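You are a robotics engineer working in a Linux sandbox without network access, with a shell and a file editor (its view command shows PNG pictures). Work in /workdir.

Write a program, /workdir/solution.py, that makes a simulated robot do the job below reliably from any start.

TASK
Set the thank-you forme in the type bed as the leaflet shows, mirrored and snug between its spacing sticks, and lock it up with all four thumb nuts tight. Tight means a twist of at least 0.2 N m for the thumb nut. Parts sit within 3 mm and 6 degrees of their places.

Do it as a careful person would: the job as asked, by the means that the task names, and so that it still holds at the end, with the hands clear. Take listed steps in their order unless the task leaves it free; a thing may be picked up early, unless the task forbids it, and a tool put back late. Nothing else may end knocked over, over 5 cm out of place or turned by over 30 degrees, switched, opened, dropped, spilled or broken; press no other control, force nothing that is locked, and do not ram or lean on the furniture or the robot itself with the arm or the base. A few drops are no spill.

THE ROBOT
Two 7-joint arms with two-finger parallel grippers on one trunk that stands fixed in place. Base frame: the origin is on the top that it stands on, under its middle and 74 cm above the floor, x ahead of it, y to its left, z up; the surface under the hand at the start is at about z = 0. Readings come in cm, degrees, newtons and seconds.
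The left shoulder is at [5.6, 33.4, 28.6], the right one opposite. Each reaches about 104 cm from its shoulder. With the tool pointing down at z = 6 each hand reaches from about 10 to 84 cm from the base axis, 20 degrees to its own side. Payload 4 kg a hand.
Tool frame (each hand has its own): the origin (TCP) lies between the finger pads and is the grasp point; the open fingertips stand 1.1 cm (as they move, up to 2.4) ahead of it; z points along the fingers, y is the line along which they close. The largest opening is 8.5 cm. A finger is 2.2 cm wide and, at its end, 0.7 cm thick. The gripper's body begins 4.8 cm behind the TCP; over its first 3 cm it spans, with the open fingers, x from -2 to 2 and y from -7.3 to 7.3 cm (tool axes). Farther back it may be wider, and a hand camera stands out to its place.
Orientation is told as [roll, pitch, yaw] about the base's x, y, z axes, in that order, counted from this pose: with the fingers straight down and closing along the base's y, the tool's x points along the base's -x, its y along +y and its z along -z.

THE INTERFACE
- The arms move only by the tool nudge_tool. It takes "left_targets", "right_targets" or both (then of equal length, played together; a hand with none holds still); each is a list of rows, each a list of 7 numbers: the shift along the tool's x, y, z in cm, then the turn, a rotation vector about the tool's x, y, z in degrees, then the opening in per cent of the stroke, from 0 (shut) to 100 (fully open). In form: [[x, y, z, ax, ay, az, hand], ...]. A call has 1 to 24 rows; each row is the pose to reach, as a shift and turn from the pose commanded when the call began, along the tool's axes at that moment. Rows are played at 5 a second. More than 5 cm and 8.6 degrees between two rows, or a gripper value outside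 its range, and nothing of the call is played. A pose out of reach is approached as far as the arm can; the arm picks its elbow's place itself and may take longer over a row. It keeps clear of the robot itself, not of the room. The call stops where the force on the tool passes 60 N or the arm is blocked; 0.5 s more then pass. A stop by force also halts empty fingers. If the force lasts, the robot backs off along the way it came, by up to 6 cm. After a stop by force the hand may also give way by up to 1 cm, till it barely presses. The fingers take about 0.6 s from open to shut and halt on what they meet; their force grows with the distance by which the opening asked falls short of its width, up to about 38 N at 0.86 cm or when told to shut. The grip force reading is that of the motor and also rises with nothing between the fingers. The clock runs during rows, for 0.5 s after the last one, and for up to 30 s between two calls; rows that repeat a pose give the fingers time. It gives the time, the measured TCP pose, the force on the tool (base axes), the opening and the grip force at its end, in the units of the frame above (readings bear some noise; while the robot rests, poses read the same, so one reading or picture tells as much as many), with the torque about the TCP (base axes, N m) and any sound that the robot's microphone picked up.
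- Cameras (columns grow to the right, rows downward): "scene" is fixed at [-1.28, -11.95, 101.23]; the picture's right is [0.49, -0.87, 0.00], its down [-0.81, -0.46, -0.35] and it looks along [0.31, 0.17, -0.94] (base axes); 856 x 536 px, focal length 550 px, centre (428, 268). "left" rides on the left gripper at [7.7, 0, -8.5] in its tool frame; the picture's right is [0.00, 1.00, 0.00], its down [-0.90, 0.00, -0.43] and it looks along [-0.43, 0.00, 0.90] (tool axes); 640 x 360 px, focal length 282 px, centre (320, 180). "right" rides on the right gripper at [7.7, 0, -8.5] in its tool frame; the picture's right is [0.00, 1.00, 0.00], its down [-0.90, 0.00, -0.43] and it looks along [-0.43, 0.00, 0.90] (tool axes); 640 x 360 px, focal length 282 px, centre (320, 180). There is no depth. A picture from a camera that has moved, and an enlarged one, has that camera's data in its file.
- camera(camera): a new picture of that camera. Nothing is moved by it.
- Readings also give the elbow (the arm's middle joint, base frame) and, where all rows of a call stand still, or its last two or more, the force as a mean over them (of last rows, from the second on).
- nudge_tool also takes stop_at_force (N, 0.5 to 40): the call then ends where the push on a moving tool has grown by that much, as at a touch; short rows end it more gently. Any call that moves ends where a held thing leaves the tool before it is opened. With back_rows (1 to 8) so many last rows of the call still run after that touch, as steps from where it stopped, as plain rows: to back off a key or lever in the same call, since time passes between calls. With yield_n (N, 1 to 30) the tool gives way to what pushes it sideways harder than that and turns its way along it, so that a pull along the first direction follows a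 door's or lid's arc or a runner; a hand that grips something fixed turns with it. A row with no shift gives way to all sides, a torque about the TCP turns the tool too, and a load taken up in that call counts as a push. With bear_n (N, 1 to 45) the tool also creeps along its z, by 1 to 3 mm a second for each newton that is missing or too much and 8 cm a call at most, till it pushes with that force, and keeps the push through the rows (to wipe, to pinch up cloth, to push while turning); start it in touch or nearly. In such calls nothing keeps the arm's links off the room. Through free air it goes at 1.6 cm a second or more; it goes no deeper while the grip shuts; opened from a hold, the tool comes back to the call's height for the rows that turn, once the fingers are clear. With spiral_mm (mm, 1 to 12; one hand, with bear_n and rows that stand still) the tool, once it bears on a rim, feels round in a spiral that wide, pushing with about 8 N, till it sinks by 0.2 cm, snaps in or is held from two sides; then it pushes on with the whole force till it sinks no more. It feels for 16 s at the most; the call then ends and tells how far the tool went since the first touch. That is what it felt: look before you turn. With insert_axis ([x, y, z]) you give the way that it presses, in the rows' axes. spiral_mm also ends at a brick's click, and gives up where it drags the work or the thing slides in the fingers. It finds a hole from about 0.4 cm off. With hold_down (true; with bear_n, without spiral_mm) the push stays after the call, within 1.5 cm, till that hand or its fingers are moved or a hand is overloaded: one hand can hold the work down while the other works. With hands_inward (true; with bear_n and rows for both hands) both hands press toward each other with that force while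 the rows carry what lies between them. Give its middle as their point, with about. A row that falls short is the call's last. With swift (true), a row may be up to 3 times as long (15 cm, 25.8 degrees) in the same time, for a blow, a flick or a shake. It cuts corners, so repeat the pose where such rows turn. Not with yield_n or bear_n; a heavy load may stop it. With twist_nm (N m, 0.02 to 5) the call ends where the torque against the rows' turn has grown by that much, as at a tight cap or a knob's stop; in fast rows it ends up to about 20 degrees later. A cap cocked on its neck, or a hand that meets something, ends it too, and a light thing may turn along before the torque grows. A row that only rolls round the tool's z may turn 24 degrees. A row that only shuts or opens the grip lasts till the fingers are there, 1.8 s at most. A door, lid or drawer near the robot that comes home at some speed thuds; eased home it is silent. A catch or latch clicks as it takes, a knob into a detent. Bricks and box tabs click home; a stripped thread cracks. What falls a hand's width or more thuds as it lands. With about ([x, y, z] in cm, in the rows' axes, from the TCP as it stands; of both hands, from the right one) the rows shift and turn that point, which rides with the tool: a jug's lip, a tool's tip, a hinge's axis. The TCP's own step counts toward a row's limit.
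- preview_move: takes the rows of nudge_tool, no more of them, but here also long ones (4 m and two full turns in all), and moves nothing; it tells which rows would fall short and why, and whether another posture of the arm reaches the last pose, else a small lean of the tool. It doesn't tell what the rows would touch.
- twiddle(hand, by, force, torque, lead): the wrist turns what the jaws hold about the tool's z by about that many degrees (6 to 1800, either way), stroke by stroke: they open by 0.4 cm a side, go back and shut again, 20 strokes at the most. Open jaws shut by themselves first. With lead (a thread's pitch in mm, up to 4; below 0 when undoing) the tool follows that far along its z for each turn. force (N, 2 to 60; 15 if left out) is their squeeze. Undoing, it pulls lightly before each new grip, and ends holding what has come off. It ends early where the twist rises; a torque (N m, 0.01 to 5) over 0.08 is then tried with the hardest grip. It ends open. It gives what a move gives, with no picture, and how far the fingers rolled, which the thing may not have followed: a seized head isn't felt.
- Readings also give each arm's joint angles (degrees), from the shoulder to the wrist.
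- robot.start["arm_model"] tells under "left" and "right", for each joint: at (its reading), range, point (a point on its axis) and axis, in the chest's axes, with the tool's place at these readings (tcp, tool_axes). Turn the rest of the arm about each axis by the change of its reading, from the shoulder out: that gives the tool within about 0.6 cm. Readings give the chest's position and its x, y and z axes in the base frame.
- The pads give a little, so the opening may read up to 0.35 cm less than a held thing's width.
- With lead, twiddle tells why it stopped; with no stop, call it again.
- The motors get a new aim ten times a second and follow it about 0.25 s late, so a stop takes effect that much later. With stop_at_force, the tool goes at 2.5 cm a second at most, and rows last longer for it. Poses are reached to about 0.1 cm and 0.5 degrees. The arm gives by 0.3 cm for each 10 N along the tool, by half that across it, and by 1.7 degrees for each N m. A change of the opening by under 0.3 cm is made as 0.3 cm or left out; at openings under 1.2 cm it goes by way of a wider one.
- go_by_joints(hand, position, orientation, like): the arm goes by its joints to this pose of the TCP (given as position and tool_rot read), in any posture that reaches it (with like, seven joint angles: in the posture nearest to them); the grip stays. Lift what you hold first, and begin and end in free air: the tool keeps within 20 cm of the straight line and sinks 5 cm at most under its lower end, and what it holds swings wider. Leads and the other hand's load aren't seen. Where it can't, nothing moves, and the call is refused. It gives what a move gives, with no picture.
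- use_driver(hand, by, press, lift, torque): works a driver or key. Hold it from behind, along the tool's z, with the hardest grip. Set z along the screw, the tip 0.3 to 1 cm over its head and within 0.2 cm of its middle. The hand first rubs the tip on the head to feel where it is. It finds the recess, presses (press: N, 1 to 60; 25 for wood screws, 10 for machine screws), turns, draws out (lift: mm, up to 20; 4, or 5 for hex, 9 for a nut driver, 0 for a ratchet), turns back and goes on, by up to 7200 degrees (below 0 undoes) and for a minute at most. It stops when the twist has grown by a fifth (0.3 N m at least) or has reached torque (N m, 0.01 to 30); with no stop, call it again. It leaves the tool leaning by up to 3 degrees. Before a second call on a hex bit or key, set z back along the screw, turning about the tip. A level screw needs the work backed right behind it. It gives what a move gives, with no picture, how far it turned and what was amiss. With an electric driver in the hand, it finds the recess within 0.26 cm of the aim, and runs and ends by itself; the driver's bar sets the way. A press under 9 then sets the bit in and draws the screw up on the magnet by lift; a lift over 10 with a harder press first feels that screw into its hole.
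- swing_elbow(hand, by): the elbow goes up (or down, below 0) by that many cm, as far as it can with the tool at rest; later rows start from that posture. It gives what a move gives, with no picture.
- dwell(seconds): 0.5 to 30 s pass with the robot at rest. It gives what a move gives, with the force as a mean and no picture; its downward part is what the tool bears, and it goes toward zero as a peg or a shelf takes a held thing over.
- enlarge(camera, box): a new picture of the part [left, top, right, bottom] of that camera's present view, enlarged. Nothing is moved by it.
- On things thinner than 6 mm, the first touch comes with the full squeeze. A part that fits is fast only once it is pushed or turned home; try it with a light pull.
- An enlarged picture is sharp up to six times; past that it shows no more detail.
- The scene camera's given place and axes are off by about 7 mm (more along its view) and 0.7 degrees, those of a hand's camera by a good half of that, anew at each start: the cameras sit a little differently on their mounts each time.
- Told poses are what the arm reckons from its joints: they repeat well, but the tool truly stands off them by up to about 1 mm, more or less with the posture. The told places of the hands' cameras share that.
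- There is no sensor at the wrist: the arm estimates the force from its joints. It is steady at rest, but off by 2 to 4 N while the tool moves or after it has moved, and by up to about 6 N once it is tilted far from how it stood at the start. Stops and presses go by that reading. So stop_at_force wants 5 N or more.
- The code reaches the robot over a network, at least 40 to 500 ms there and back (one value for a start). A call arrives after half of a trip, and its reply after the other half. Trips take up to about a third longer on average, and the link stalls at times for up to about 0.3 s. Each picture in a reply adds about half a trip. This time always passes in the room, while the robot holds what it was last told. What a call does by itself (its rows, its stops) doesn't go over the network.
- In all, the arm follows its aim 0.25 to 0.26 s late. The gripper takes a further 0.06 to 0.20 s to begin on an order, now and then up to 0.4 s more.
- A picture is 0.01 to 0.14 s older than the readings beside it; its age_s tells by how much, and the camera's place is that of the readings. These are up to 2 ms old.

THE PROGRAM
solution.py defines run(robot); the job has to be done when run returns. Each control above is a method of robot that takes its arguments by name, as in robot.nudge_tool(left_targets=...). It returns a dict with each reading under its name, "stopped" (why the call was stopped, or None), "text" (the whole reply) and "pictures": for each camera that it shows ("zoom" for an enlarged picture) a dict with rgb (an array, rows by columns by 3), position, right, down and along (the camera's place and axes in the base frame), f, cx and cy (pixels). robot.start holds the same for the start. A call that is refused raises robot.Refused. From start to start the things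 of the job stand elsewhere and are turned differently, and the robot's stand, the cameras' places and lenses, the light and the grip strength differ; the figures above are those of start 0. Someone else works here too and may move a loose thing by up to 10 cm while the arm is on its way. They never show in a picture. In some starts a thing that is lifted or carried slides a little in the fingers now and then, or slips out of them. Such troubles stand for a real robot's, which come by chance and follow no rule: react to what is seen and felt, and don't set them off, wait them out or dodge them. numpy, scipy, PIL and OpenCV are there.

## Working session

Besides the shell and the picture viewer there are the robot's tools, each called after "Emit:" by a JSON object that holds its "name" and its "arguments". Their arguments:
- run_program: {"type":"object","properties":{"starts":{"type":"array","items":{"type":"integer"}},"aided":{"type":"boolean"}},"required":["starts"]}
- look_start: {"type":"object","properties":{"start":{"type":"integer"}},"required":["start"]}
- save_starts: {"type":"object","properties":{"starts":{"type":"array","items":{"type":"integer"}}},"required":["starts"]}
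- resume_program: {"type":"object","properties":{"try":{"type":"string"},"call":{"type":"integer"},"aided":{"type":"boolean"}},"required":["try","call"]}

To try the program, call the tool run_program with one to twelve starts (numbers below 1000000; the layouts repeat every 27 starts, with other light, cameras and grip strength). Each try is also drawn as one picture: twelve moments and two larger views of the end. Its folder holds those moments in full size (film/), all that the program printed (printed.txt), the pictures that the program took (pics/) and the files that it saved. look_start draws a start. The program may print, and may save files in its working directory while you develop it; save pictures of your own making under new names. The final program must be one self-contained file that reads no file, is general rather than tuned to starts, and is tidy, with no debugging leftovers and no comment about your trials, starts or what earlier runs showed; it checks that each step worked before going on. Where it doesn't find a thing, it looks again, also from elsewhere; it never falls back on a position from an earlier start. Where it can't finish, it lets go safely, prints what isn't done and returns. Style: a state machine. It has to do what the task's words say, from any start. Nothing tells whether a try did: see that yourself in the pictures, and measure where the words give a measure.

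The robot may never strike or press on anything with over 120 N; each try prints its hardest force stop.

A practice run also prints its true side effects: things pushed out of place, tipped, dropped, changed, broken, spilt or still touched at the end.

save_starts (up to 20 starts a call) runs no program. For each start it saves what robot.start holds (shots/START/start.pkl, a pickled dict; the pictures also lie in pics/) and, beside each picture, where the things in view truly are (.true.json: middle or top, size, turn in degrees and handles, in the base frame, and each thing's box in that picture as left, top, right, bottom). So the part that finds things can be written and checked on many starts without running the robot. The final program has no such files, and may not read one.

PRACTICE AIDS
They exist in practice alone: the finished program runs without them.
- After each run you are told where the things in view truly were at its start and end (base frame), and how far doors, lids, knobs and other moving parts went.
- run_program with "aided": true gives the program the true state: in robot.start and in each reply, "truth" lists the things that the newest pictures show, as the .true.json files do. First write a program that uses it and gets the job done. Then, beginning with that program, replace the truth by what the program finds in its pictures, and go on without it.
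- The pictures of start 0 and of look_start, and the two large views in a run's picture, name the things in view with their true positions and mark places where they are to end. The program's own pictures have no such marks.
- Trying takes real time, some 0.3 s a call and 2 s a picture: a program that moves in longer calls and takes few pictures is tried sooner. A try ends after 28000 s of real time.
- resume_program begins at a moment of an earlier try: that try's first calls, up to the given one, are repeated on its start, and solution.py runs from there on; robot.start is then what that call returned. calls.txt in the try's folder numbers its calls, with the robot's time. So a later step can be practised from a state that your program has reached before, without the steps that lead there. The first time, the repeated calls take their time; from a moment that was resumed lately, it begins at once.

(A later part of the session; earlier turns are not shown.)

```bash
cd /workdir/dev; cat mk.sh; cat dry.sh; cat p3_arm.py
```

```text
cd /workdir/dev; cat p1_model.py p2_vision.py p3_arm.py p4_job.py > core.py
if [ "$1" = final ]; then cp core.py ../solution.py; else cat core.py hooks.py hooks_run.py $@ > ../solution.py; fi
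python3 -c "import ast;ast.parse(open('/workdir/solution.py').read())"
export OMP_NUM_THREADS=1 OPENBLAS_NUM_THREADS=1; python3 ${1:-dry.py} 0 1 2 3 4 5 6 7 8 9 > /tmp/a.txt 2>&1 & python3 ${1:-dry.py} 10 11 12 13 14 15 16 17 18 19 > /tmp/b.txt 2>&1; wait; cat /tmp/a.txt /tmp/b.txt
# ---------------------------------------------------------------- moving

SHOULDER_Z = 28.6
SHOULDERS = {"left": np.array([6, 33, SHOULDER_Z]), "right": np.array([6, -33, SHOULDER_Z])}
UPPER_ARM, FOREARM, HAND = 42.1, 31.4, 31.0
WRIST_REACH = (25.8, 71.8)
ROLL_LIMIT = 164
REST_HEIGHT = 13
TOUCH = 10            # newtons; well above the error of the force reading

# Balls that cover the hand, in the tool's frame: x, y, z, radius.
HAND_BALLS = np.array([(0, 0, 0, 1.5), (0, 3.2, -2.5, 2.2), (0, -3.2, -2.5, 2.2),
                       (0, 4.8, -6.3, 2.5), (0, -4.8, -6.3, 2.5), (0, 0, -9, 4), (0, 0, -15, 4.7),
                       (0, 0, -22, 4.7), (0, 0, -30, 6), (8, 0, -9.5, 3.2),
                       (5.5, 2.5, -17, 3), (5.5, -2.5, -17, 3)])
# The robot's mast, its foot, its bracket and the arms' columns: pose, size, rounding.
ROBOT_BOXES = [(shift(), (0, 0, 200), 3), (shift(), (0, 0, 8), 5.3), (shift(-1.5, 0, 9), (18, 5.5, 3), 0),
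               *((shift(*shoulder[:2]), (0, 0, 60), 5.5) for shoulder in SHOULDERS.values())]
WALL_Y = -36          # in the bed's frame


def links(stance):
    """The upper arm, forearm and hand as vectors in the arm's upright plane, with the elbow up.

    A stance is a pose as the arm sees it: the wrist's bearing and level distance from the shoulder,
    the TCP's height, the outward and sideways parts of the tool's axis, and the last joint's roll."""
    _, radius, z, outward, sideways, _ = stance
    hand = HAND * np.array([outward, sideways, -np.sqrt(max(0, 1 - outward ** 2 - sideways ** 2))])
    wrist = np.array([radius, 0, z - hand[2] - SHOULDER_Z])
    bend = (UPPER_ARM ** 2 + wrist @ wrist - FOREARM ** 2) / (2 * UPPER_ARM * norm(wrist))
    rise = np.arccos(min(bend, 1)) + np.arctan2(wrist[2], radius)
    upper = UPPER_ARM * np.array([np.cos(rise), 0, np.sin(rise)])
    return upper, wrist - upper, hand


def wrist_bend(stance):
    """The sine of the angle by which the hand hangs below the forearm's line."""
    _, fore, hand = links(stance)
    return (hand[0] * fore[2] - hand[2] * fore[0]) / (HAND * FOREARM)


def rows_needed(a, b, step):
    way = between(a, b)
    return max(norm(way[:3]) / step, norm(way[3:]) / 7.3)


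class Rig:
    """The robot with its newest readings."""

    def __init__(self, robot):
        self.robot = robot
        self.readings = robot.start
        self.obstacles = list(ROBOT_BOXES)
        self.arms = [Arm(self, "left"), Arm(self, "right")]

    def learn_room(self, bed, leaflet, share_seen):
        """Adds the leaflet's stand, wider if little of it was seen, and the wall behind it to the obstacles."""
        width, height = np.add(LEAFLET_SIZE, (2 if share_seen > GOOD_FIT else 50, 1))
        self.obstacles = ROBOT_BOXES + [(bed @ leaflet @ shift(0, -20, height / 2), (width, 40, height), 0.5),
                                        (bed @ shift(0, WALL_Y - 50), (400, 100, 400), 0)]
        for arm in self.arms:
            arm.reserve_rest()

    def call(self, control, **arguments):
        try:
            reply = getattr(self.robot, control)(**arguments)
        except self.robot.Refused as refusal:
            raise Trouble(f"{control} was refused: {refusal}") from refusal
        if "left_position" in reply:
            self.readings = reply
        return reply


class Arm:
    def __init__(self, rig, name):
        self.rig, self.name = rig, name
        self.shoulder = SHOULDERS[name]
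        self.side = np.sign(self.shoulder[1])
        self.opening = STROKE
        self.parked = False
        self.rest = []
        self.load = np.empty((0, 3))
        self.mount_error = np.eye(4)
        self.table_colour = None

    def reading(self, name):
        return np.array(self.rig.readings[f"{self.name}_{name}"], float)

    @property
    def other(self):
        return next(arm for arm in self.rig.arms if arm is not self)

    @property
    def gap(self):
        return float(self.reading("finger_gap"))

    @property
    def pose(self):
        roll, pitch, yaw = self.reading("tool_rot")
        return shift(*self.reading("position")) @ turn(z=yaw) @ turn(y=pitch) @ turn(x=roll) @ DOWN

    def tool(self, stance):
        """The tool's pose in a stance."""
        upper, fore, hand = links(stance)
        hinge = np.cross(unit(hand), unit(fore)) - (0, 0.3, 0)
        front = unit(np.cross(hinge, hand))
        pose = shift(*(upper + fore + hand))
        pose[:3, :3] = np.transpose([front, np.cross(unit(hand), front), unit(hand)])
        return shift(*self.shoulder) @ turn(z=stance[0]) @ pose @ turn(z=-stance[5])

    def stance(self, tool):
        wrist = tool[:3, 3] - HAND * tool[:3, 2] - self.shoulder
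        axis = apply(turn(z=-heading(wrist)), tool[:3, 2])
        stance = np.array([heading(wrist), norm(wrist[:2]), tool[2, 3], *axis[:2], 0])
        stance[5] = -heading(tool[:3, 0] @ self.tool(stance)[:3, :3])
        return stance

    @property
    def roll(self):
        return -self.side * self.reading("joint angles")[6]

    def clearance(self, tool):
        """The least distance of the hand, its load and the arm from the robot, the leaflet and the wall."""
        centres = apply(tool, np.vstack([HAND_BALLS[:, :3], self.load]))
        radii = np.r_[HAND_BALLS[:, 3], [0.5] * len(self.load)]
        gaps = [box_distance(centres, pose, size) - rounding - radii
                for pose, size, rounding in self.rig.obstacles + self.other.rest]
        arm = np.linspace(self.shoulder, tool[:3, 3] - HAND * tool[:3, 2], 12)
        from_mast = norm(arm[:, :2], axis=1) - 7.5 - 2 * np.sin(np.linspace(0, np.pi, 12))
        return min(np.min(gaps), from_mast.min())

    def reaches(self, tool, margin=0.5):
        """Whether the arm can take this pose, well off its limits and its singular postures."""
        wrist = tool[:3, 3] - HAND * tool[:3, 2] - self.shoulder
        if tool[2, 2] > -0.35 or not WRIST_REACH[0] < norm(wrist) < WRIST_REACH[1]:
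            return False
        stance = self.stance(tool)
        upper, fore, hand = map(unit, links(stance))
        return (-97 < self.side * stance[0] < 115 and abs(stance[5]) < ROLL_LIMIT
                and upper[0] > 0.12 and hand @ fore > -0.3
                and wrist_bend(stance) > 0.5 + 0.4 * hand[2] and self.clearance(tool) > margin)

    def strain(self, tool):
        """A cost for a pose that grows toward the arm's limits and toward obstacles."""
        stance = self.stance(tool)
        return (abs(stance[5]) ** 3 / 4e5 + 30 * max(0, 0.4 - wrist_bend(stance))
                + 3 * max(0, 11 - links(stance)[0][0]) + 6 * max(0, 3.5 - self.clearance(tool)))

    @property
    def holding(self):
        return self.opening == 0 and self.gap > 0.7

    def rows(self, poses):
        here = self.pose
        return {f"{self.name}_targets": [[*between(here, pose).tolist(), 100 * self.opening / STROKE]
                                         for pose in poses]}

    def play(self, poses, **options):
        """Runs through the poses and comes to rest. Returns why it stopped early, or None."""
        for first in range(0, len(poses), 22):
            part = poses[first:first + 22]
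            reply = self.rig.call("nudge_tool", **self.rows(part + part[-1:] * 2), **options)
            if "left the tool" in (reply["stopped"] or ""):
                raise Trouble("the part has slipped out of the fingers")
            if reply["stopped"]:
                return reply["stopped"]
        return None

    def line(self, *goals, step=2.0, **options):
        """Goes straight to each goal in turn. Returns why it stopped early, or None."""
        poses = [self.pose]
        for goal in goals:
            start, count = poses[-1], int(rows_needed(poses[-1], goal, step)) + 1
            poses += [start @ motion(between(start, goal) * (k + 1) / count) for k in range(count)]
        return self.play(poses[1:], **options)

    def feel(self, *goals, step=0.4):
        """Goes straight toward each goal in turn, and tells whether a touch ended the move."""
        return bool(self.line(*goals, step=step, stop_at_force=TOUCH))

    def feel_round(self):
        """Bears down lightly and feels round in a spiral until the held part sinks."""
        self.rig.call("nudge_tool", **self.rows([self.pose] * 3), bear_n=6, spiral_mm=4)

    def twist(self, angle, torque, calls):
        """Rolls the tool by an angle, spread over some calls. Returns why it stopped early, or None."""
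        steps = np.linspace(0, angle / calls, 23)[1:]
        stops = (self.play([self.pose @ turn(z=step) for step in steps], twist_nm=torque) for _ in range(calls))
        return next(filter(None, stops), None)

    def set_fingers(self, opening):
        opening = float(np.clip(opening, 0, STROKE))
        if opening != self.opening:
            self.opening, self.load = opening, np.empty((0, 3))
            self.play([self.pose])

    def sweep(self, start, goal, step):
        """The poses from one stance to another, a row apart."""
        probes = [self.tool(stance) for stance in np.linspace(start, goal, 13)]
        count = 12 * max(rows_needed(a, b, step) for a, b in zip(probes, probes[1:]))
        return (self.tool(stance) for stance in np.linspace(start, goal, int(count) + 2)[1:])

    def route(self, goal):
        """Stances that lead clear of everything to a pose: straight, or else by short detours."""
        def needed(pose):
            return min(1.5, *(clearance - 0.4 + 0.1 * norm(pose[:3, 3] - end[:3, 3]) for end, clearance in ends))

        def clear(a, b):
            return all(self.clearance(pose) > needed(pose) for pose in self.sweep(a, b, 2))

        def detour(via):
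            return sum(norm((via - end) * (0.7, 1, 1, 30, 30, 0.15)) for end in (start, finish))

        ends = [(end, self.clearance(end)) for end in (self.pose, goal)]
        start, finish = self.stance(self.pose), self.stance(goal)
        start[5] = self.roll + wrap(start[5] - self.roll)
        if clear(start, finish):
            return [start, finish]
        heights = np.unique(np.ceil([start[2], finish[2], start[2] + 8, REST_HEIGHT]) // 2 * 2 + 1)
        grid = np.array(list(product(range(-100, 101, 10), (29, 37, 45, 55), heights, [0], [0],
                                     range(-160, 161, 40))))
        vias = (via for via in [start + (0, 0, 6, 0, 0, 0)] + sorted(grid, key=detour)
                if links(via)[0][0] > 8 and self.reaches(self.tool(via), needed(self.tool(via)) + 1))
        outward, inward = [[start]], [[finish]]
        for via in islice(vias, 300):
            there = next((way + [via] for way in outward[:2] + outward[:1:-1][:3] if clear(way[-1], via)), None)
            onward = next(([via] + way for way in inward[:2] + inward[:1:-1][:3] if clear(way[0], via)), None)
            if there and onward:
                return there + onward[1:]
            outward += [there] if there else []
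            inward += [onward] if onward else []
        raise Trouble("there is no clear way for the arm")

    def travel(self, goal, step=4.5):
        """Goes through free air to the goal, with the other arm out of the way."""
        if not self.other.parked:
            self.other.park()
        self.parked = False
        self.fly(goal, step)
        error = between(self.pose, goal)
        if norm(error[:3]) > 0.6 or norm(error[3:]) > 3:
            self.fly(goal, step)
            if apart(self.pose, goal) > 0.6 or norm(between(self.pose, goal)[3:]) > 3:
                raise Trouble("the arm fell short")

    def fly(self, goal, step=4.5):
        self.unwind_shoulder()
        way = self.route(goal)
        poses = [pose for a, b in zip(way, way[1:]) for pose in self.sweep(a, b, step)]
        for part in np.array_split(poses, 1 + len(poses) // 14):
            stopped = self.play(list(part))
            if stopped:
                raise Trouble(stopped)
            self.raise_elbow()

    def unwind_shoulder(self):
        """Leaves the posture with the shoulder turned half round, in which the arm cannot reach across."""
        if self.reading("joint angles")[1] < -5:
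            bearing, *_, roll = (-self.side * self.stance(self.pose)).tolist()
            with suppress(Trouble):
                self.rig.call("go_by_joints", hand=self.name, position=self.reading("position").tolist(),
                              orientation=self.reading("tool_rot").tolist(), like=[bearing, 20, 0, 90, 0, 70, roll])

    def raise_elbow(self):
        """Brings the elbow back over the line from shoulder to wrist if it has drifted off."""
        elbow = self.reading("elbow")
        inward = -self.side * apply(turn(z=-self.stance(self.pose)[0]), elbow - self.shoulder)[1]
        if not -10 < inward < np.clip(norm(elbow[:2]) - 10, 2, 10):
            self.rig.call("swing_elbow", hand=self.name, by=30)

    def rest_pose(self):
        """The pose in which the arm is folded up and swung as far to its own side as there is room."""
        rolls, found = sorted((-110, 0, 110), key=lambda roll: abs(roll - self.roll)), []
        for bearing in range(-50, 71, 10):
            poses = [self.tool((self.side * bearing, 29, REST_HEIGHT, 0, 0, roll)) for roll in rolls]
            free = [pose for pose in poses if self.reaches(pose, 1.5)]
            if found and not free:
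                break
            found = free
        return found[0] if found else self.pose

    def reserve_rest(self):
        """Marks the room that the arm takes when it is parked, for the other arm to keep out of."""
        bearing = self.stance(self.rest_pose())[0]
        self.rest = [(shift(*self.shoulder) @ turn(z=bearing) @ shift(16), (32, 0, 100), 7)]

    def park(self):
        self.fly(self.rest_pose())
        self.parked = True

    def look(self, points=None):
        """Takes a picture, enlarged to the given points if there are any."""
        if points is None:
            picture = self.rig.call("camera", camera=self.name)["pictures"][self.name]
        else:
            local = apply(inv(self.pose @ CAMERA @ self.mount_error), points)
            pixels = np.clip(PICTURE / 2 + FOCAL * local[:, :2] / np.maximum(local[:, 2:], 1), 0, PICTURE)
            half = PICTURE / 2 * np.clip(((np.ptp(pixels, axis=0) + 24) / PICTURE).max(), 0.2, 1)
            centre = np.clip((pixels.min(0) + pixels.max(0)) / 2, half, PICTURE - half)
            box = np.round(np.r_[centre - half, centre + half]).astype(int).tolist()
            picture = self.rig.call("enlarge", camera=self.name, box=box)["pictures"]["zoom"]
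        view = View(picture, self.gap, self.mount_error, self.table_colour)
        if view.table_colour is None:
            colours = view.log_colour[view.clear > 0]
            view.table_colour = np.median(colours[colours[:, 1] > np.median(colours[:, 1])]
                                          @ (np.eye(3) - [[0], [1], [0]]), axis=0)
        return view
```

```bash
cd /workdir; cut -c1-330 runs/044_start22/log.txt | head -30; grep -c SHORT runs/044_*/log.txt; cd dev; awk 'length>118{print FILENAME": "FNR}' p1_model.py p2_vision.py p3_arm.py p4_job.py
```

```text
STATE find_bed  #0 real 0
   #1 look left f282
STATE find_leaflet  #1 real 1
   #3 go_by l n0 {'position': [38.66, 38.25, 34.23], 'orientation': [0.0, 0.0, 0.0], 'like': [-9.132008764789509, 20, 0, 90, 0, 70, -170.86799123521078]} [38.66,38.28,34.23] [0.0,-0.1,0.2] [1.1,-2.0,1.4] 8.52 q [  18   98   80 -170    7    2] t19  
   #4 nudge l n13  [33.2,49.19,26.67] [-0.2,0.1,-78.0] [1.4,0.8,2.3] 8.52 q [ 24 111  66 -69  -8   4] t22  
   #5 nudge l n12  [25.36,56.36,19.78] [0.1,0.0,-149.0] [1.0,-1.4,1.9] 8.52 q [ 26 121  52  25 -27   8] t26  
   #6 nudge l n12  [15.92,60.23,13.07] [0.1,0.0,139.8] [0.8,-0.7,1.6] 8.52 q [ 18 130  37 119 -55  14] t29  
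   #7 nudge r n9  [42.78,-23.99,22.31] [0.0,0.3,-44.8] [0.1,-0.2,-1.5] 8.52 q [ 15 106  60 127  25  15] t31  
   #8 nudge r n9  [33.19,-42.95,13.01] [0.1,-0.3,-90.2] [0.2,-0.1,0.0] 8.52 q [ 30 131  37 124   5  15] t34  
   #10 nudge l n3  [15.93,60.3,12.96] [-0.2,0.4,140.3] [1.2,-0.7,1.2] 8.52 q [ 18 130  36 120 -56  15] t37  
   #11 nudge r n3  [33.22,-42.93,13.01] [0.2,0.2,-90.2] [-0.5,-0.4,-0.2] 8.52 q [ 30 130  37 125   4  15] t38  
STATE calibrate  #11 real 24
   #12 nudge r n11  [48.87,-22.07,16.74] [-0.2,0.2,-39.1] [0.8,-1.3,-1.9] 8.52 q [ 12 100  55 133  22  27] t41  
   #13 nudge r n11  [48.01,10.89,20.99] [-0.3,0.0,8.2] [0.3,-1.3,-1.7] 8.52 q [  0  56  79 142  46  46] t44  
   #14 look right f390
   #15 nudge r n10  [40.56,11.61,11.03] [0.2,-0.1,-47.2] [1.1,-0.8,-1.4] 8.52 q [13 77 59 88 59 45] t48  
   #16 look right f352
   #17 nudge r n10  [52.49,14.76,20.99] [-0.1,0.0,-102.5] [0.9,-1.2,-0.9] 8.52 q [23 33 92 38 52 57] t51  
   #18 look right f393
   #19 nudge r n9  [39.43,24.61,10.96] [0.0,0.0,-152.0] [1.4,-0.8,-2.2] 8.52 q [ 32  46  78 -19  70  61] t54  
   #20 look right f319
   #21 nudge r n10  [39.62,12.29,11.05] [-0.1,0.2,152.8] [0.1,-1.0,-0.9] 8.52 q [ 45  78  66 -54  77  50] t57  
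   #22 swing r n0 {'by': 30} [39.64,12.3,11.04] [-0.1,0.2,152.8] [0.7,-0.8,-1.1] 8.52 q [  9  77  58 -75  58  45] t59  
   #23 look right f326
   #24 nudge r n10  [36.84,19.29,21.03] [0.1,-0.1,97.9] [0.2,0.2,-1.9] 8.52 q [  23   57   80 -132   69   46] t62  
   #25 look right f395
  fit calibrate bed [0.04, -0.51, 0.0, -0.0, 0.0, -0.33, -0.34, -0.01, 0.14, -0.18, 0.0, -0.38] q0.87
   #26 nudge r n15  [46.12,-13.75,15.45] [-0.2,-0.1,-171.7] [0.2,-0.8,-0.9] 8.52 q [  2 100  52 -16  26  28] t67  
   #27 nudge r n14  [33.19,-42.87,12.99] [0.1,0.2,-90.0] [0.3,-0.9,-1.1] 8.52 q [-17 129  36 102 -35  15] t70  
   #28 nudge l n10  [35.28,49.84,16.89] [0.2,0.0,82.1] [-0.1,0.9,2.0] 8.52 q [ -2 118  47 127 -32  15] t73  
runs/044_start1014/log.txt:0
runs/044_start1027/log.txt:0
runs/044_start141/log.txt:0
runs/044_start22/log.txt:0
runs/044_start79/log.txt:0
```

```bash
cd /workdir/dev; cat p1_model.py
```

```text
"""Sets the thank-you forme in the type bed and locks it up.

The hand cameras are calibrated on the bed. The parts are then found by colour and glyph and
put in one by one in the leaflet's order. Lengths are in cm, angles in degrees, and poses are
4 x 4 matrices. The bed's frame lies on the table under the inner corner of its two fences,
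with x along the lines of type and y from the head of the forme to its foot.
"""
from contextlib import suppress
from dataclasses import dataclass, field
from itertools import chain, islice, product

import cv2
import numpy as np
from numpy.linalg import inv, norm
from scipy.ndimage import gaussian_filter1d
from scipy.spatial.transform import Rotation


class Trouble(Exception):
    """A step did not go as planned."""


# ---------------------------------------------------------------- poses

def shift(x=0.0, y=0.0, z=0.0):
    pose = np.eye(4)
    pose[:3, 3] = x, y, z
    return pose


def turn(x=0.0, y=0.0, z=0.0):
    pose = np.eye(4)
    pose[:3, :3] = cv2.Rodrigues(np.radians([float(x), float(y), float(z)]))[0]
    return pose


def motion(six):
    return shift(*six[:3]) @ turn(*six[3:6])


def moved(pose, six):
    """The pose shifted, and turned about its own origin, along the base's axes."""
    return shift(*pose[:3, 3]) @ motion(six) @ shift(*-pose[:3, 3]) @ pose


def raised(pose, height):
    return shift(z=height) @ pose


def between(a, b):
    """The shift and rotation vector from pose a to pose b, in a's axes."""
    step = inv(a) @ b
    return np.r_[step[:3, 3], Rotation.from_matrix(step[:3, :3]).as_rotvec(degrees=True)]


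def apply(pose, points):
    return np.asarray(points, float) @ pose[:3, :3].T + pose[:3, 3]


def unit(vector):
    return vector / (norm(vector) + 1e-12)


def heading(vector):
    return np.degrees(np.arctan2(vector[1], vector[0]))


def wrap(angle):
    return (angle + 180) % 360 - 180


def apart(a, b):
    """The level distance between two poses."""
    return norm(a[:2, 3] - b[:2, 3])


def box_distance(points, pose, size):
    """Signed distances of points from a box."""
    out = np.abs(apply(inv(pose), points)) - np.asarray(size) / 2
    return norm(np.maximum(out, 0), axis=-1) + np.minimum(out.max(axis=-1), 0)


def levels(points, boxes):
    """The top of the highest upright box under each point, or else the table."""
    top = np.zeros(np.shape(points)[:-1])
    for pose, size in boxes:
        over = np.all(np.abs(apply(inv(pose), points)[..., :2]) < np.divide(size[:2], 2) - 0.15, axis=-1)
        top = np.maximum(top, over * (pose[2, 3] + size[2] / 2))
    return top


# ---------------------------------------------------------------- the parts

PLATE_Z, FENCE_Z, STUD_Z, CASE_Z = 1.0, 2.19, 3.5, 0.5
BED_X, BED_Y, FENCE = 18.6, 16.085, 1.385
BED_MIDDLE = np.array([(BED_X - FENCE) / 2, (BED_Y - FENCE) / 2, PLATE_Z])
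STUDS = [(16.81, 2.1), (16.81, 8.5), (9.71, 14.26), (3.31, 14.26)]
BAR_HOLES = [(-3.2, 1.2), (3.2, 1.2)]
SORT_DEPTH, SORT_HEIGHT, RELIEF = 3.4, 2.3, 0.3
NUT_RIM = 0.27        # the middle of a nut's knurled rim, over the middle of the nut
LINES = [["T", "H", "A", "N", "K"], ["heart", "Y", "O", "U", "heart"]]

# Each sort's width, and its glyph's outline and counter as x,y pairs in tenths of a millimetre.
GLYPHS = {
    "T": (2.3, "-99,-149 99,-149 99,-60 56,-60 56,-91 38,-91 38,89 55,89 55,149 -55,149 -55,89 "
               "-38,89 -38,-91 -56,-91 -56,-60 -99,-60"),
    "H": (2.8, "-123,-149 -8,-149 -8,-89 -23,-89 -23,-27 23,-27 23,-89 8,-89 8,-149 123,-149 "
               "123,-89 108,-89 108,89 123,89 123,149 8,149 8,89 23,89 23,23 -23,23 -23,89 -8,89 "
               "-8,149 -123,149 -123,89 -108,89 -108,-89 -123,-89"),
    "A": (2.7, "-54,-149 55,-149 106,89 119,89 119,149 1,149 1,89 19,89 14,53 -31,53 -36,89 "
               "-17,89 -17,149 -119,149 -119,89 -106,89|-9,-66 -24,13 7,13"),
    "N": (2.5, "-108,-149 -24,-149 43,12 43,-89 32,-89 32,-149 108,-149 108,-89 95,-89 95,149 "
               "31,149 -43,-30 -43,89 -32,89 -32,149 -108,149 -108,89 -96,89 -96,-89 -108,-89"),
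    "K": (2.6, "-113,-149 -7,-149 -7,-89 -20,-89 -20,-32 25,-89 9,-89 9,-149 113,-149 113,-89 "
               "99,-89 51,-32 101,89 113,89 113,149 39,149 -7,28 -20,45 -20,89 -7,89 -7,149 "
               "-113,149 -113,89 -99,89 -99,-89 -113,-89"),
    "Y": (2.95, "-131,-149 2,-149 2,-89 -9,-89 14,-32 36,-89 26,-89 26,-149 131,-149 131,-89 "
                "117,-89 49,46 49,89 66,89 66,149 -65,149 -65,89 -48,89 -48,46 -118,-89 -131,-89"),
    "O": (2.4, "0,-150 32,-145 60,-131 82,-104 96,-68 103,-24 103,24 96,68 82,104 60,131 32,145 "
               "0,150 -32,145 -60,131 -82,104 -96,68 -103,24 -103,-24 -96,-68 -82,-104 -60,-131 "
               "-32,-145|0,-85 -14,-79 -20,-62 -20,62 -14,79 0,85 14,79 20,62 20,-62 14,-79"),
    "U": (3.25, "-146,-149 -3,-149 -3,-89 -18,-89 -18,68 -10,82 6,86 22,82 30,68 30,-89 14,-89 "
                "14,-149 146,-149 146,-89 127,-89 126,56 114,97 94,123 57,142 0,149 -50,143 "
                "-90,125 -113,97 -126,56 -127,-89 -146,-89"),
    "E": (2.2, "-93,-149 92,-149 92,-37 33,-37 33,-92 -3,-92 -3,-24 22,-24 22,17 -3,17 -3,87 "
               "33,87 33,28 92,28 92,149 -93,149 -93,89 -80,89 -80,-89 -93,-89"),
    "R": (3.05, "-136,-149 47,-149 78,-141 104,-121 119,-89 120,-48 109,-15 80,10 106,21 118,49 "
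                "119,89 135,89 135,149 26,149 23,38 11,24 -19,20 -19,89 3,89 3,149 -136,149 "
                "-136,89 -119,89 -119,-89 -136,-89|-20,-91 -20,-24 8,-24 22,-36 22,-80 10,-91"),
    "heart": (2.15, "0,-66 19,-87 42,-95 65,-89 83,-73 92,-44 89,-22 78,-1 17,64 0,96 -17,64 "
                    "-78,-1 -89,-22 -92,-44 -83,-73 -65,-89 -42,-95 -19,-87"),
}

# Weights on log R, G, B whose sum falls on leaving a surface of that colour.
RED, BLUE, BRASS = (1, -1, 0), (-1, 0, 1), (0, 1, -1)
WOOD, DARK, STEEL = (-0.3, 1.6, -1), (0, -1, 0), (-1, 0, 1)


def rectangle(x, y):
    return np.array([(-x, -y), (x, -y), (x, y), (-x, y)]) / 2


def circle(radius, centre=(0, 0), corners=20):
    angles = np.arange(corners) * 2 * np.pi / corners
    return np.c_[np.cos(angles), np.sin(angles)] * radius / np.cos(np.pi / corners) + centre


def edge(a, b, face, other_face, outward, contrast, pitch):
    """Sample rows of an edge that shows when just one of its two faces is toward the camera."""
    a, b = np.array(a, float), np.array(b, float)
    count = max(1, round(norm(b - a) / pitch))
    return [(a + (b - a) * (k + 0.5) / count, (b - a) / norm(b - a), face, other_face, outward,
             contrast) for k in range(count)]


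def walls(outline):
    """The ends and the outward normal of each side of an anticlockwise outline."""
    return [(a, b, np.array([b[1] - a[1], a[0] - b[0], 0]) / norm(b - a))
            for a, b in zip(outline, np.roll(outline, -1, axis=0))]


def prism(outline, low, high, contrast, pitch, uprights=True):
    """The edges that can make up the silhouette of an extruded outline."""
    up = np.array([0, 0, 1.0])
    rows, sides = [], walls(outline)
    for k, (a, b, wall) in enumerate(sides):
        rows += edge((*a, high), (*b, high), up, wall, wall + up, contrast, pitch)
        rows += edge((*a, low), (*b, low), -up, wall, wall - up, contrast, pitch)
        if uprights:
            before = sides[k - 1][2]
            rows += edge((*a, low), (*a, high), before, wall, before + wall, contrast, pitch)
    return rows


def hole(centre, radius, z):
    return [row for a, b, wall in walls(circle(radius, centre))
            for row in edge((*a, z), (*b, z), (0, 0, z), (0, 0, 0), wall, (-1, 0, 0), 1)]


def solid(outline, low, high):
    return np.array([(*corner, z) for corner in outline for z in (low, high)])


@dataclass(eq=False)
class Shape:
    """A kind of part, with the edges to fit in pictures and the convex pieces of its own colour."""
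    name: str
    kind: str
    size: np.ndarray
    edges: np.ndarray
    solids: tuple = ()
    glyph: tuple = ()

    def __post_init__(self):
        self.size, self.edges = np.array(self.size, float), np.array(self.edges, float)
        self.corners = np.array(list(product((-0.5, 0.5), repeat=3))) * self.size
        self.solids = self.solids or (self.corners,)
        lattice = np.array(list(product(*(np.linspace(-side / 2, side / 2, 2 + int(side)) for side in self.size))))
        self.body = np.vstack(self.solids) if self.kind == "nut" else lattice
        self.boxes = [self.size - (0, 0, 2 * RELIEF), self.size - (0.3, 0.4, 0)] if self.glyph else [self.size]


def sort_shape(name):
    width, text = GLYPHS[name]
    glyph = tuple(np.array([pair.split(",") for pair in ring.split()], float) / 100
                  for ring in text.split("|"))
    top = SORT_HEIGHT / 2
    block = rectangle(width, SORT_DEPTH), -top, top - RELIEF
    rows = prism(*block, WOOD, 0.25)
    for ring in glyph:
        rows += prism(ring, top - RELIEF, top, RED if name == "heart" else DARK, 0.15, False)
    return Shape(name, "sort", (width, SORT_DEPTH, SORT_HEIGHT), rows, (solid(*block),), glyph)


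def bed_shape():
    size = np.array([BED_X + FENCE, BED_Y + FENCE, 2 * PLATE_Z])
    rows = []
    for a, b, wall in walls(rectangle(*size[:2]) + BED_MIDDLE[:2]):
        z = FENCE_Z if wall.sum() < 0 else PLATE_Z
        rows += edge((*a, z), (*b, z), (0, 0, 1), (0, 0, 0), wall, STEEL, 0.4)
    return Shape("bed", "bed", size, rows)


BED = bed_shape()
SORTS = {name: sort_shape(name) for name in GLYPHS}
STICK = Shape("spacing stick", "stick", (13, 1.2, 1.4),
              prism(rectangle(13, 1.2), -0.7, 0.7, BLUE, 0.15))
BAR = Shape("lock bar", "bar", (10.4, 5, 1.3),
            prism(rectangle(10.4, 5), -0.65, 0.65, RED, 0.3)
            + [row for centre in BAR_HOLES for row in hole(centre, 0.33, 0.65)])
NUT = Shape("thumb nut", "nut", (2.5, 2.5, 1.6),
            prism(circle(1.265, corners=48), -0.26, 0.78, BRASS, 0.3) + hole((0, 0), 0.283, 0.8),
            (solid(circle(1.25), -0.26, 0.8), solid(circle(0.69), -0.8, -0.26)))
CASE = Shape("type case", "case", (26.4, 23.4, 2 * CASE_Z), prism(rectangle(26.4, 23.4), 0, 1.3, RED, 0.6))

# The leaflet leans back on its stand. The middles of its pictures are given from the middle of its foot.
LEAFLET_SIZE, LEAFLET_LEAN = (42, 29.7), 30
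LEAFLET_PICTURES = [*product((-15, -5, 5, 15), [0], (13, 21.8)), (-10, 0, 4.8), (10, 0, 4.8)]

# The bed's fences, studs and plate and the case's floor and rim, as boxes: pose, size.
BED_BOXES = [(shift(BED_MIDDLE[0], -FENCE / 2), (BED.size[0], FENCE, 2 * FENCE_Z)),
             (shift(-FENCE / 2, BED_MIDDLE[1]), (FENCE, BED.size[1], 2 * FENCE_Z)),
             *((shift(*stud), (0.6, 0.6, 2 * STUD_Z)) for stud in STUDS),
             (shift(*BED_MIDDLE[:2]), BED.size)]
CASE_BOXES = [(shift(), CASE.size), *((shift(x), (0.6, 23.4, 2.8)) for x in (-12.9, 12.9)),
              *((shift(0, y), (26.4, 0.6, 2.8)) for y in (-11.4, 11.4))]


@dataclass(eq=False)
class Thing:
    shape: Shape
    pose: np.ndarray
    quality: float = 0.0

    @property
    def foot(self):
        """The level of its lowest point."""
        return apply(self.pose, self.shape.body)[:, 2].min()

    @property
    def upright(self):
        return self.pose[2, 2] > 0.999

    def surroundings(self):
        return apply(self.pose, self.shape.corners * (1 + 1.6 / self.shape.size))


@dataclass(eq=False)
class Slot:
    """A part's place in the bed's frame."""
    label: str
    shape: Shape
    pose: np.ndarray
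    filled: bool = False
    seated: bool = False
    tight: bool = False
    doubted: bool = False
    tries: int = 0
    failed_grips: list = field(default_factory=list)

    @property
    def done(self):
        return self.filled and (self.tight or self.shape is not NUT)


def leaflet_slots():
    """The places of all parts, in the order of the leaflet's steps."""
    slots, y = [], 0.0
    for number, line in enumerate(LINES + [[]], 1):
        slots.append(Slot(f"spacing stick {number}", STICK,
                          shift(*(STICK.size / 2 + (0, y, PLATE_Z)))))
        x, y = 0.0, y + STICK.size[1]
        for name in line:
            shape = SORTS[name]
            slots.append(Slot(f"{name} in line {number}", shape,
                              shift(*(shape.size / 2 + (x, y, PLATE_Z)))))
            x += shape.size[0]
        y += SORT_DEPTH
    for label, studs, yaw in (("side", STUDS[:2], -90), ("foot", STUDS[2:], 0)):
        over_studs = shift(*np.mean(studs, axis=0), PLATE_Z + BAR.size[2] / 2)
        slots.append(Slot(f"{label} lock bar", BAR,
                          over_studs @ turn(z=yaw) @ shift(y=-BAR_HOLES[0][1])))
    for number, stud in enumerate(STUDS, 1):
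        slots.append(Slot(f"thumb nut {number}", NUT,
                          shift(*stud, PLATE_Z + BAR.size[2] + NUT.size[2] / 2)))
    return slots


# ---------------------------------------------------------------- the hand

DOWN = turn(y=180)
CAMERA = shift(7.7, 0, -8.5) @ turn(y=-25.5) @ turn(z=90)
PICTURE, FOCAL = np.array([640, 360]), 282
STROKE = 8.5


def fingertip(gap):
    """How far the fingertips stand ahead of the TCP at this opening."""
    return np.sqrt(5.75 ** 2 - (gap / 2 - 0.55) ** 2) - 3.32


def finger_hulls(gap):
    """Corner points of the convex pieces of both fingers, in the tool's frame."""
    y, z = gap / 2, fingertip(gap)
    pieces = [[(1.1, y, z), (1.1, y + 0.75, z), (1.1, y, z - 3.8), (1.1, y + 0.75, z - 3.8)],
              [(0.8, y + 0.7, z - 1.6), (1.4, y, z - 3.8), (1.4, y + 2.6, z - 3.8)],
              [(2, y, z - 3.8), (2, y + 2.8, z - 3.8), (2, 0, -6), (2, 7.3, -6)]]
    return [np.array([(front * x, side * y, z) for x, y, z in piece for front in (-1, 1)])
            for piece in pieces for side in (-1, 1)]


def finger_points(gap):
    """Points on the outsides of both fingers, which thicken toward the hand, in the tool's frame."""
    return [(x, side * (gap / 2 + out), fingertip(gap) - up)
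            for x in np.linspace(-1.2, 1.2, 6) for side in (-1, 1)
            for out, up in [(0, 0)] + [(0.72 + 0.45 * up, up) for up in np.arange(0, 3.1, 0.25)]]
```

```bash
cd /workdir/dev; sh mk.sh final; grep -n "truth\|_log\b\|open(\|imwrite\|pickle" ../solution.py; wc -l ../solution.py; python3 -m pyflakes ../solution.py 2>&1 | head; (timeout 550 sh dry.sh 2>&1 | cut -c1-200 | tail -30)
```

```text
1932 ../solution.py
python3.13: No module named pyflakes
0 [6, 6] rows 8444 minc 1.9@2509 up 0.22@39 t18 park [16.0, -60.0] N:r5 art:r15
1 [6, 6] rows 8194 minc 0.8@2318 up 0.24@27 t22 park [35.0, -33.0] survey [-7. -1.] no camera ca ick:r0(0.6) bar:r13>10 nut:r25>25 nut:r20>20
2 [6, 6] rows 8459 minc 0.7@2509 up 0.17@2 t21 park [35.0, -33.0] bar:r21>20 nut:r20>20
3 [6, 6] rows 8405 minc 0.7@2068 up 0.21@256 t23 park [35.0, -28.0] ick:r5 bar:l25>25 nut:l30>30 nut:l10>10 nut:l15>15
4 [6, 6] rows 8686 minc 0.6@1072 up 0.18@10 t19 park [16.0, -60.0] N:r10 art:l5 art:l25 bar:r20>20 nut:r35>35
5 [6, 6] rows 8388 minc 0.4@491 up 0.22@327 t20 park [35.0, -33.0] bar:l10>10 nut:r5>5
6 [6, 6] rows 8350 minc 1.6@2431 up 0.23@310 t19 park [33.0, -43.0] bar:r0>0 nut:r10>10
7 [6, 6] rows 8302 minc 1.6@1297 up 0.11@2 t21 park [35.0, -33.0] ick:r5 H:l15 ick:r10 Y:l5 art:l5 ick:r10 nut:r5>5
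8 [6, 6] rows 8704 minc 0.6@2733 up 0.16@8 t20 park [16.0, -60.0] art:r5 bar:l30>30 DRAG[  9. -15.] bar:l15>15 nut:l5>5
9 [6, 6] rows 7978 minc 1.8@125 up 0.16@4 t15 park [33.0, -43.0] H:l15 art:l5 Y:l5 ick:l5
10 [6, 6] rows 6876 minc 0.6@2164 up 0.25@324 t15 park [33.0, -43.0] H:l5 art:l5 art:l5 ick:r20 nut:l20>20
11 [6, 6] rows 6793 minc 0.6@2343 up 0.20@333 t17 park [33.0, -43.0] bar:l13>10 nut:l15>15
12 [6, 6] rows 8370 minc -1.3@6903 up 0.15@211 t21 park [31.0, -18.0] survey [-6.  8.] no camera ca ick:r5 bar:r10>10 nut:l15>15 nut:r10>10 nut:r15>15
13 [6, 6] rows 8383 minc 0.7@2109 up 0.21@39 t17 park [16.0, -60.0] art:r5 art:r10 ick:r30 nut:r25>25
14 [6, 6] rows 6719 minc 0.9@3899 up 0.18@284 t15 park [35.0, -33.0] ick:l30
15 [6, 6] rows 6914 minc 0.7@1177 up 0.16@156 t20 park [33.0, -23.0] survey [-9. 10.] no camera ca ick:r15 bar:l15>15 nut:r15>15
16 [6, 6] rows 8192 minc 0.7@5321 up 0.15@3 t17 park [16.0, -60.0] N:l5
17 [6, 6] rows 8618 minc 1.0@5665 up 0.22@14 t19 park [16.0, -60.0] N:r10 ick:r15 nut:l5>5 nut:r35>35
18 [6, 6] rows 8342 minc 1.6@5407 up 0.19@34 t19 park [16.0, -60.0] T:r5 nut:l10>10
19 [6, 6] rows 6992 minc 0.7@5575 up 0.23@16 t15 park [16.0, -60.0] T:r5 N:r5 K:r5 art:r15
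```

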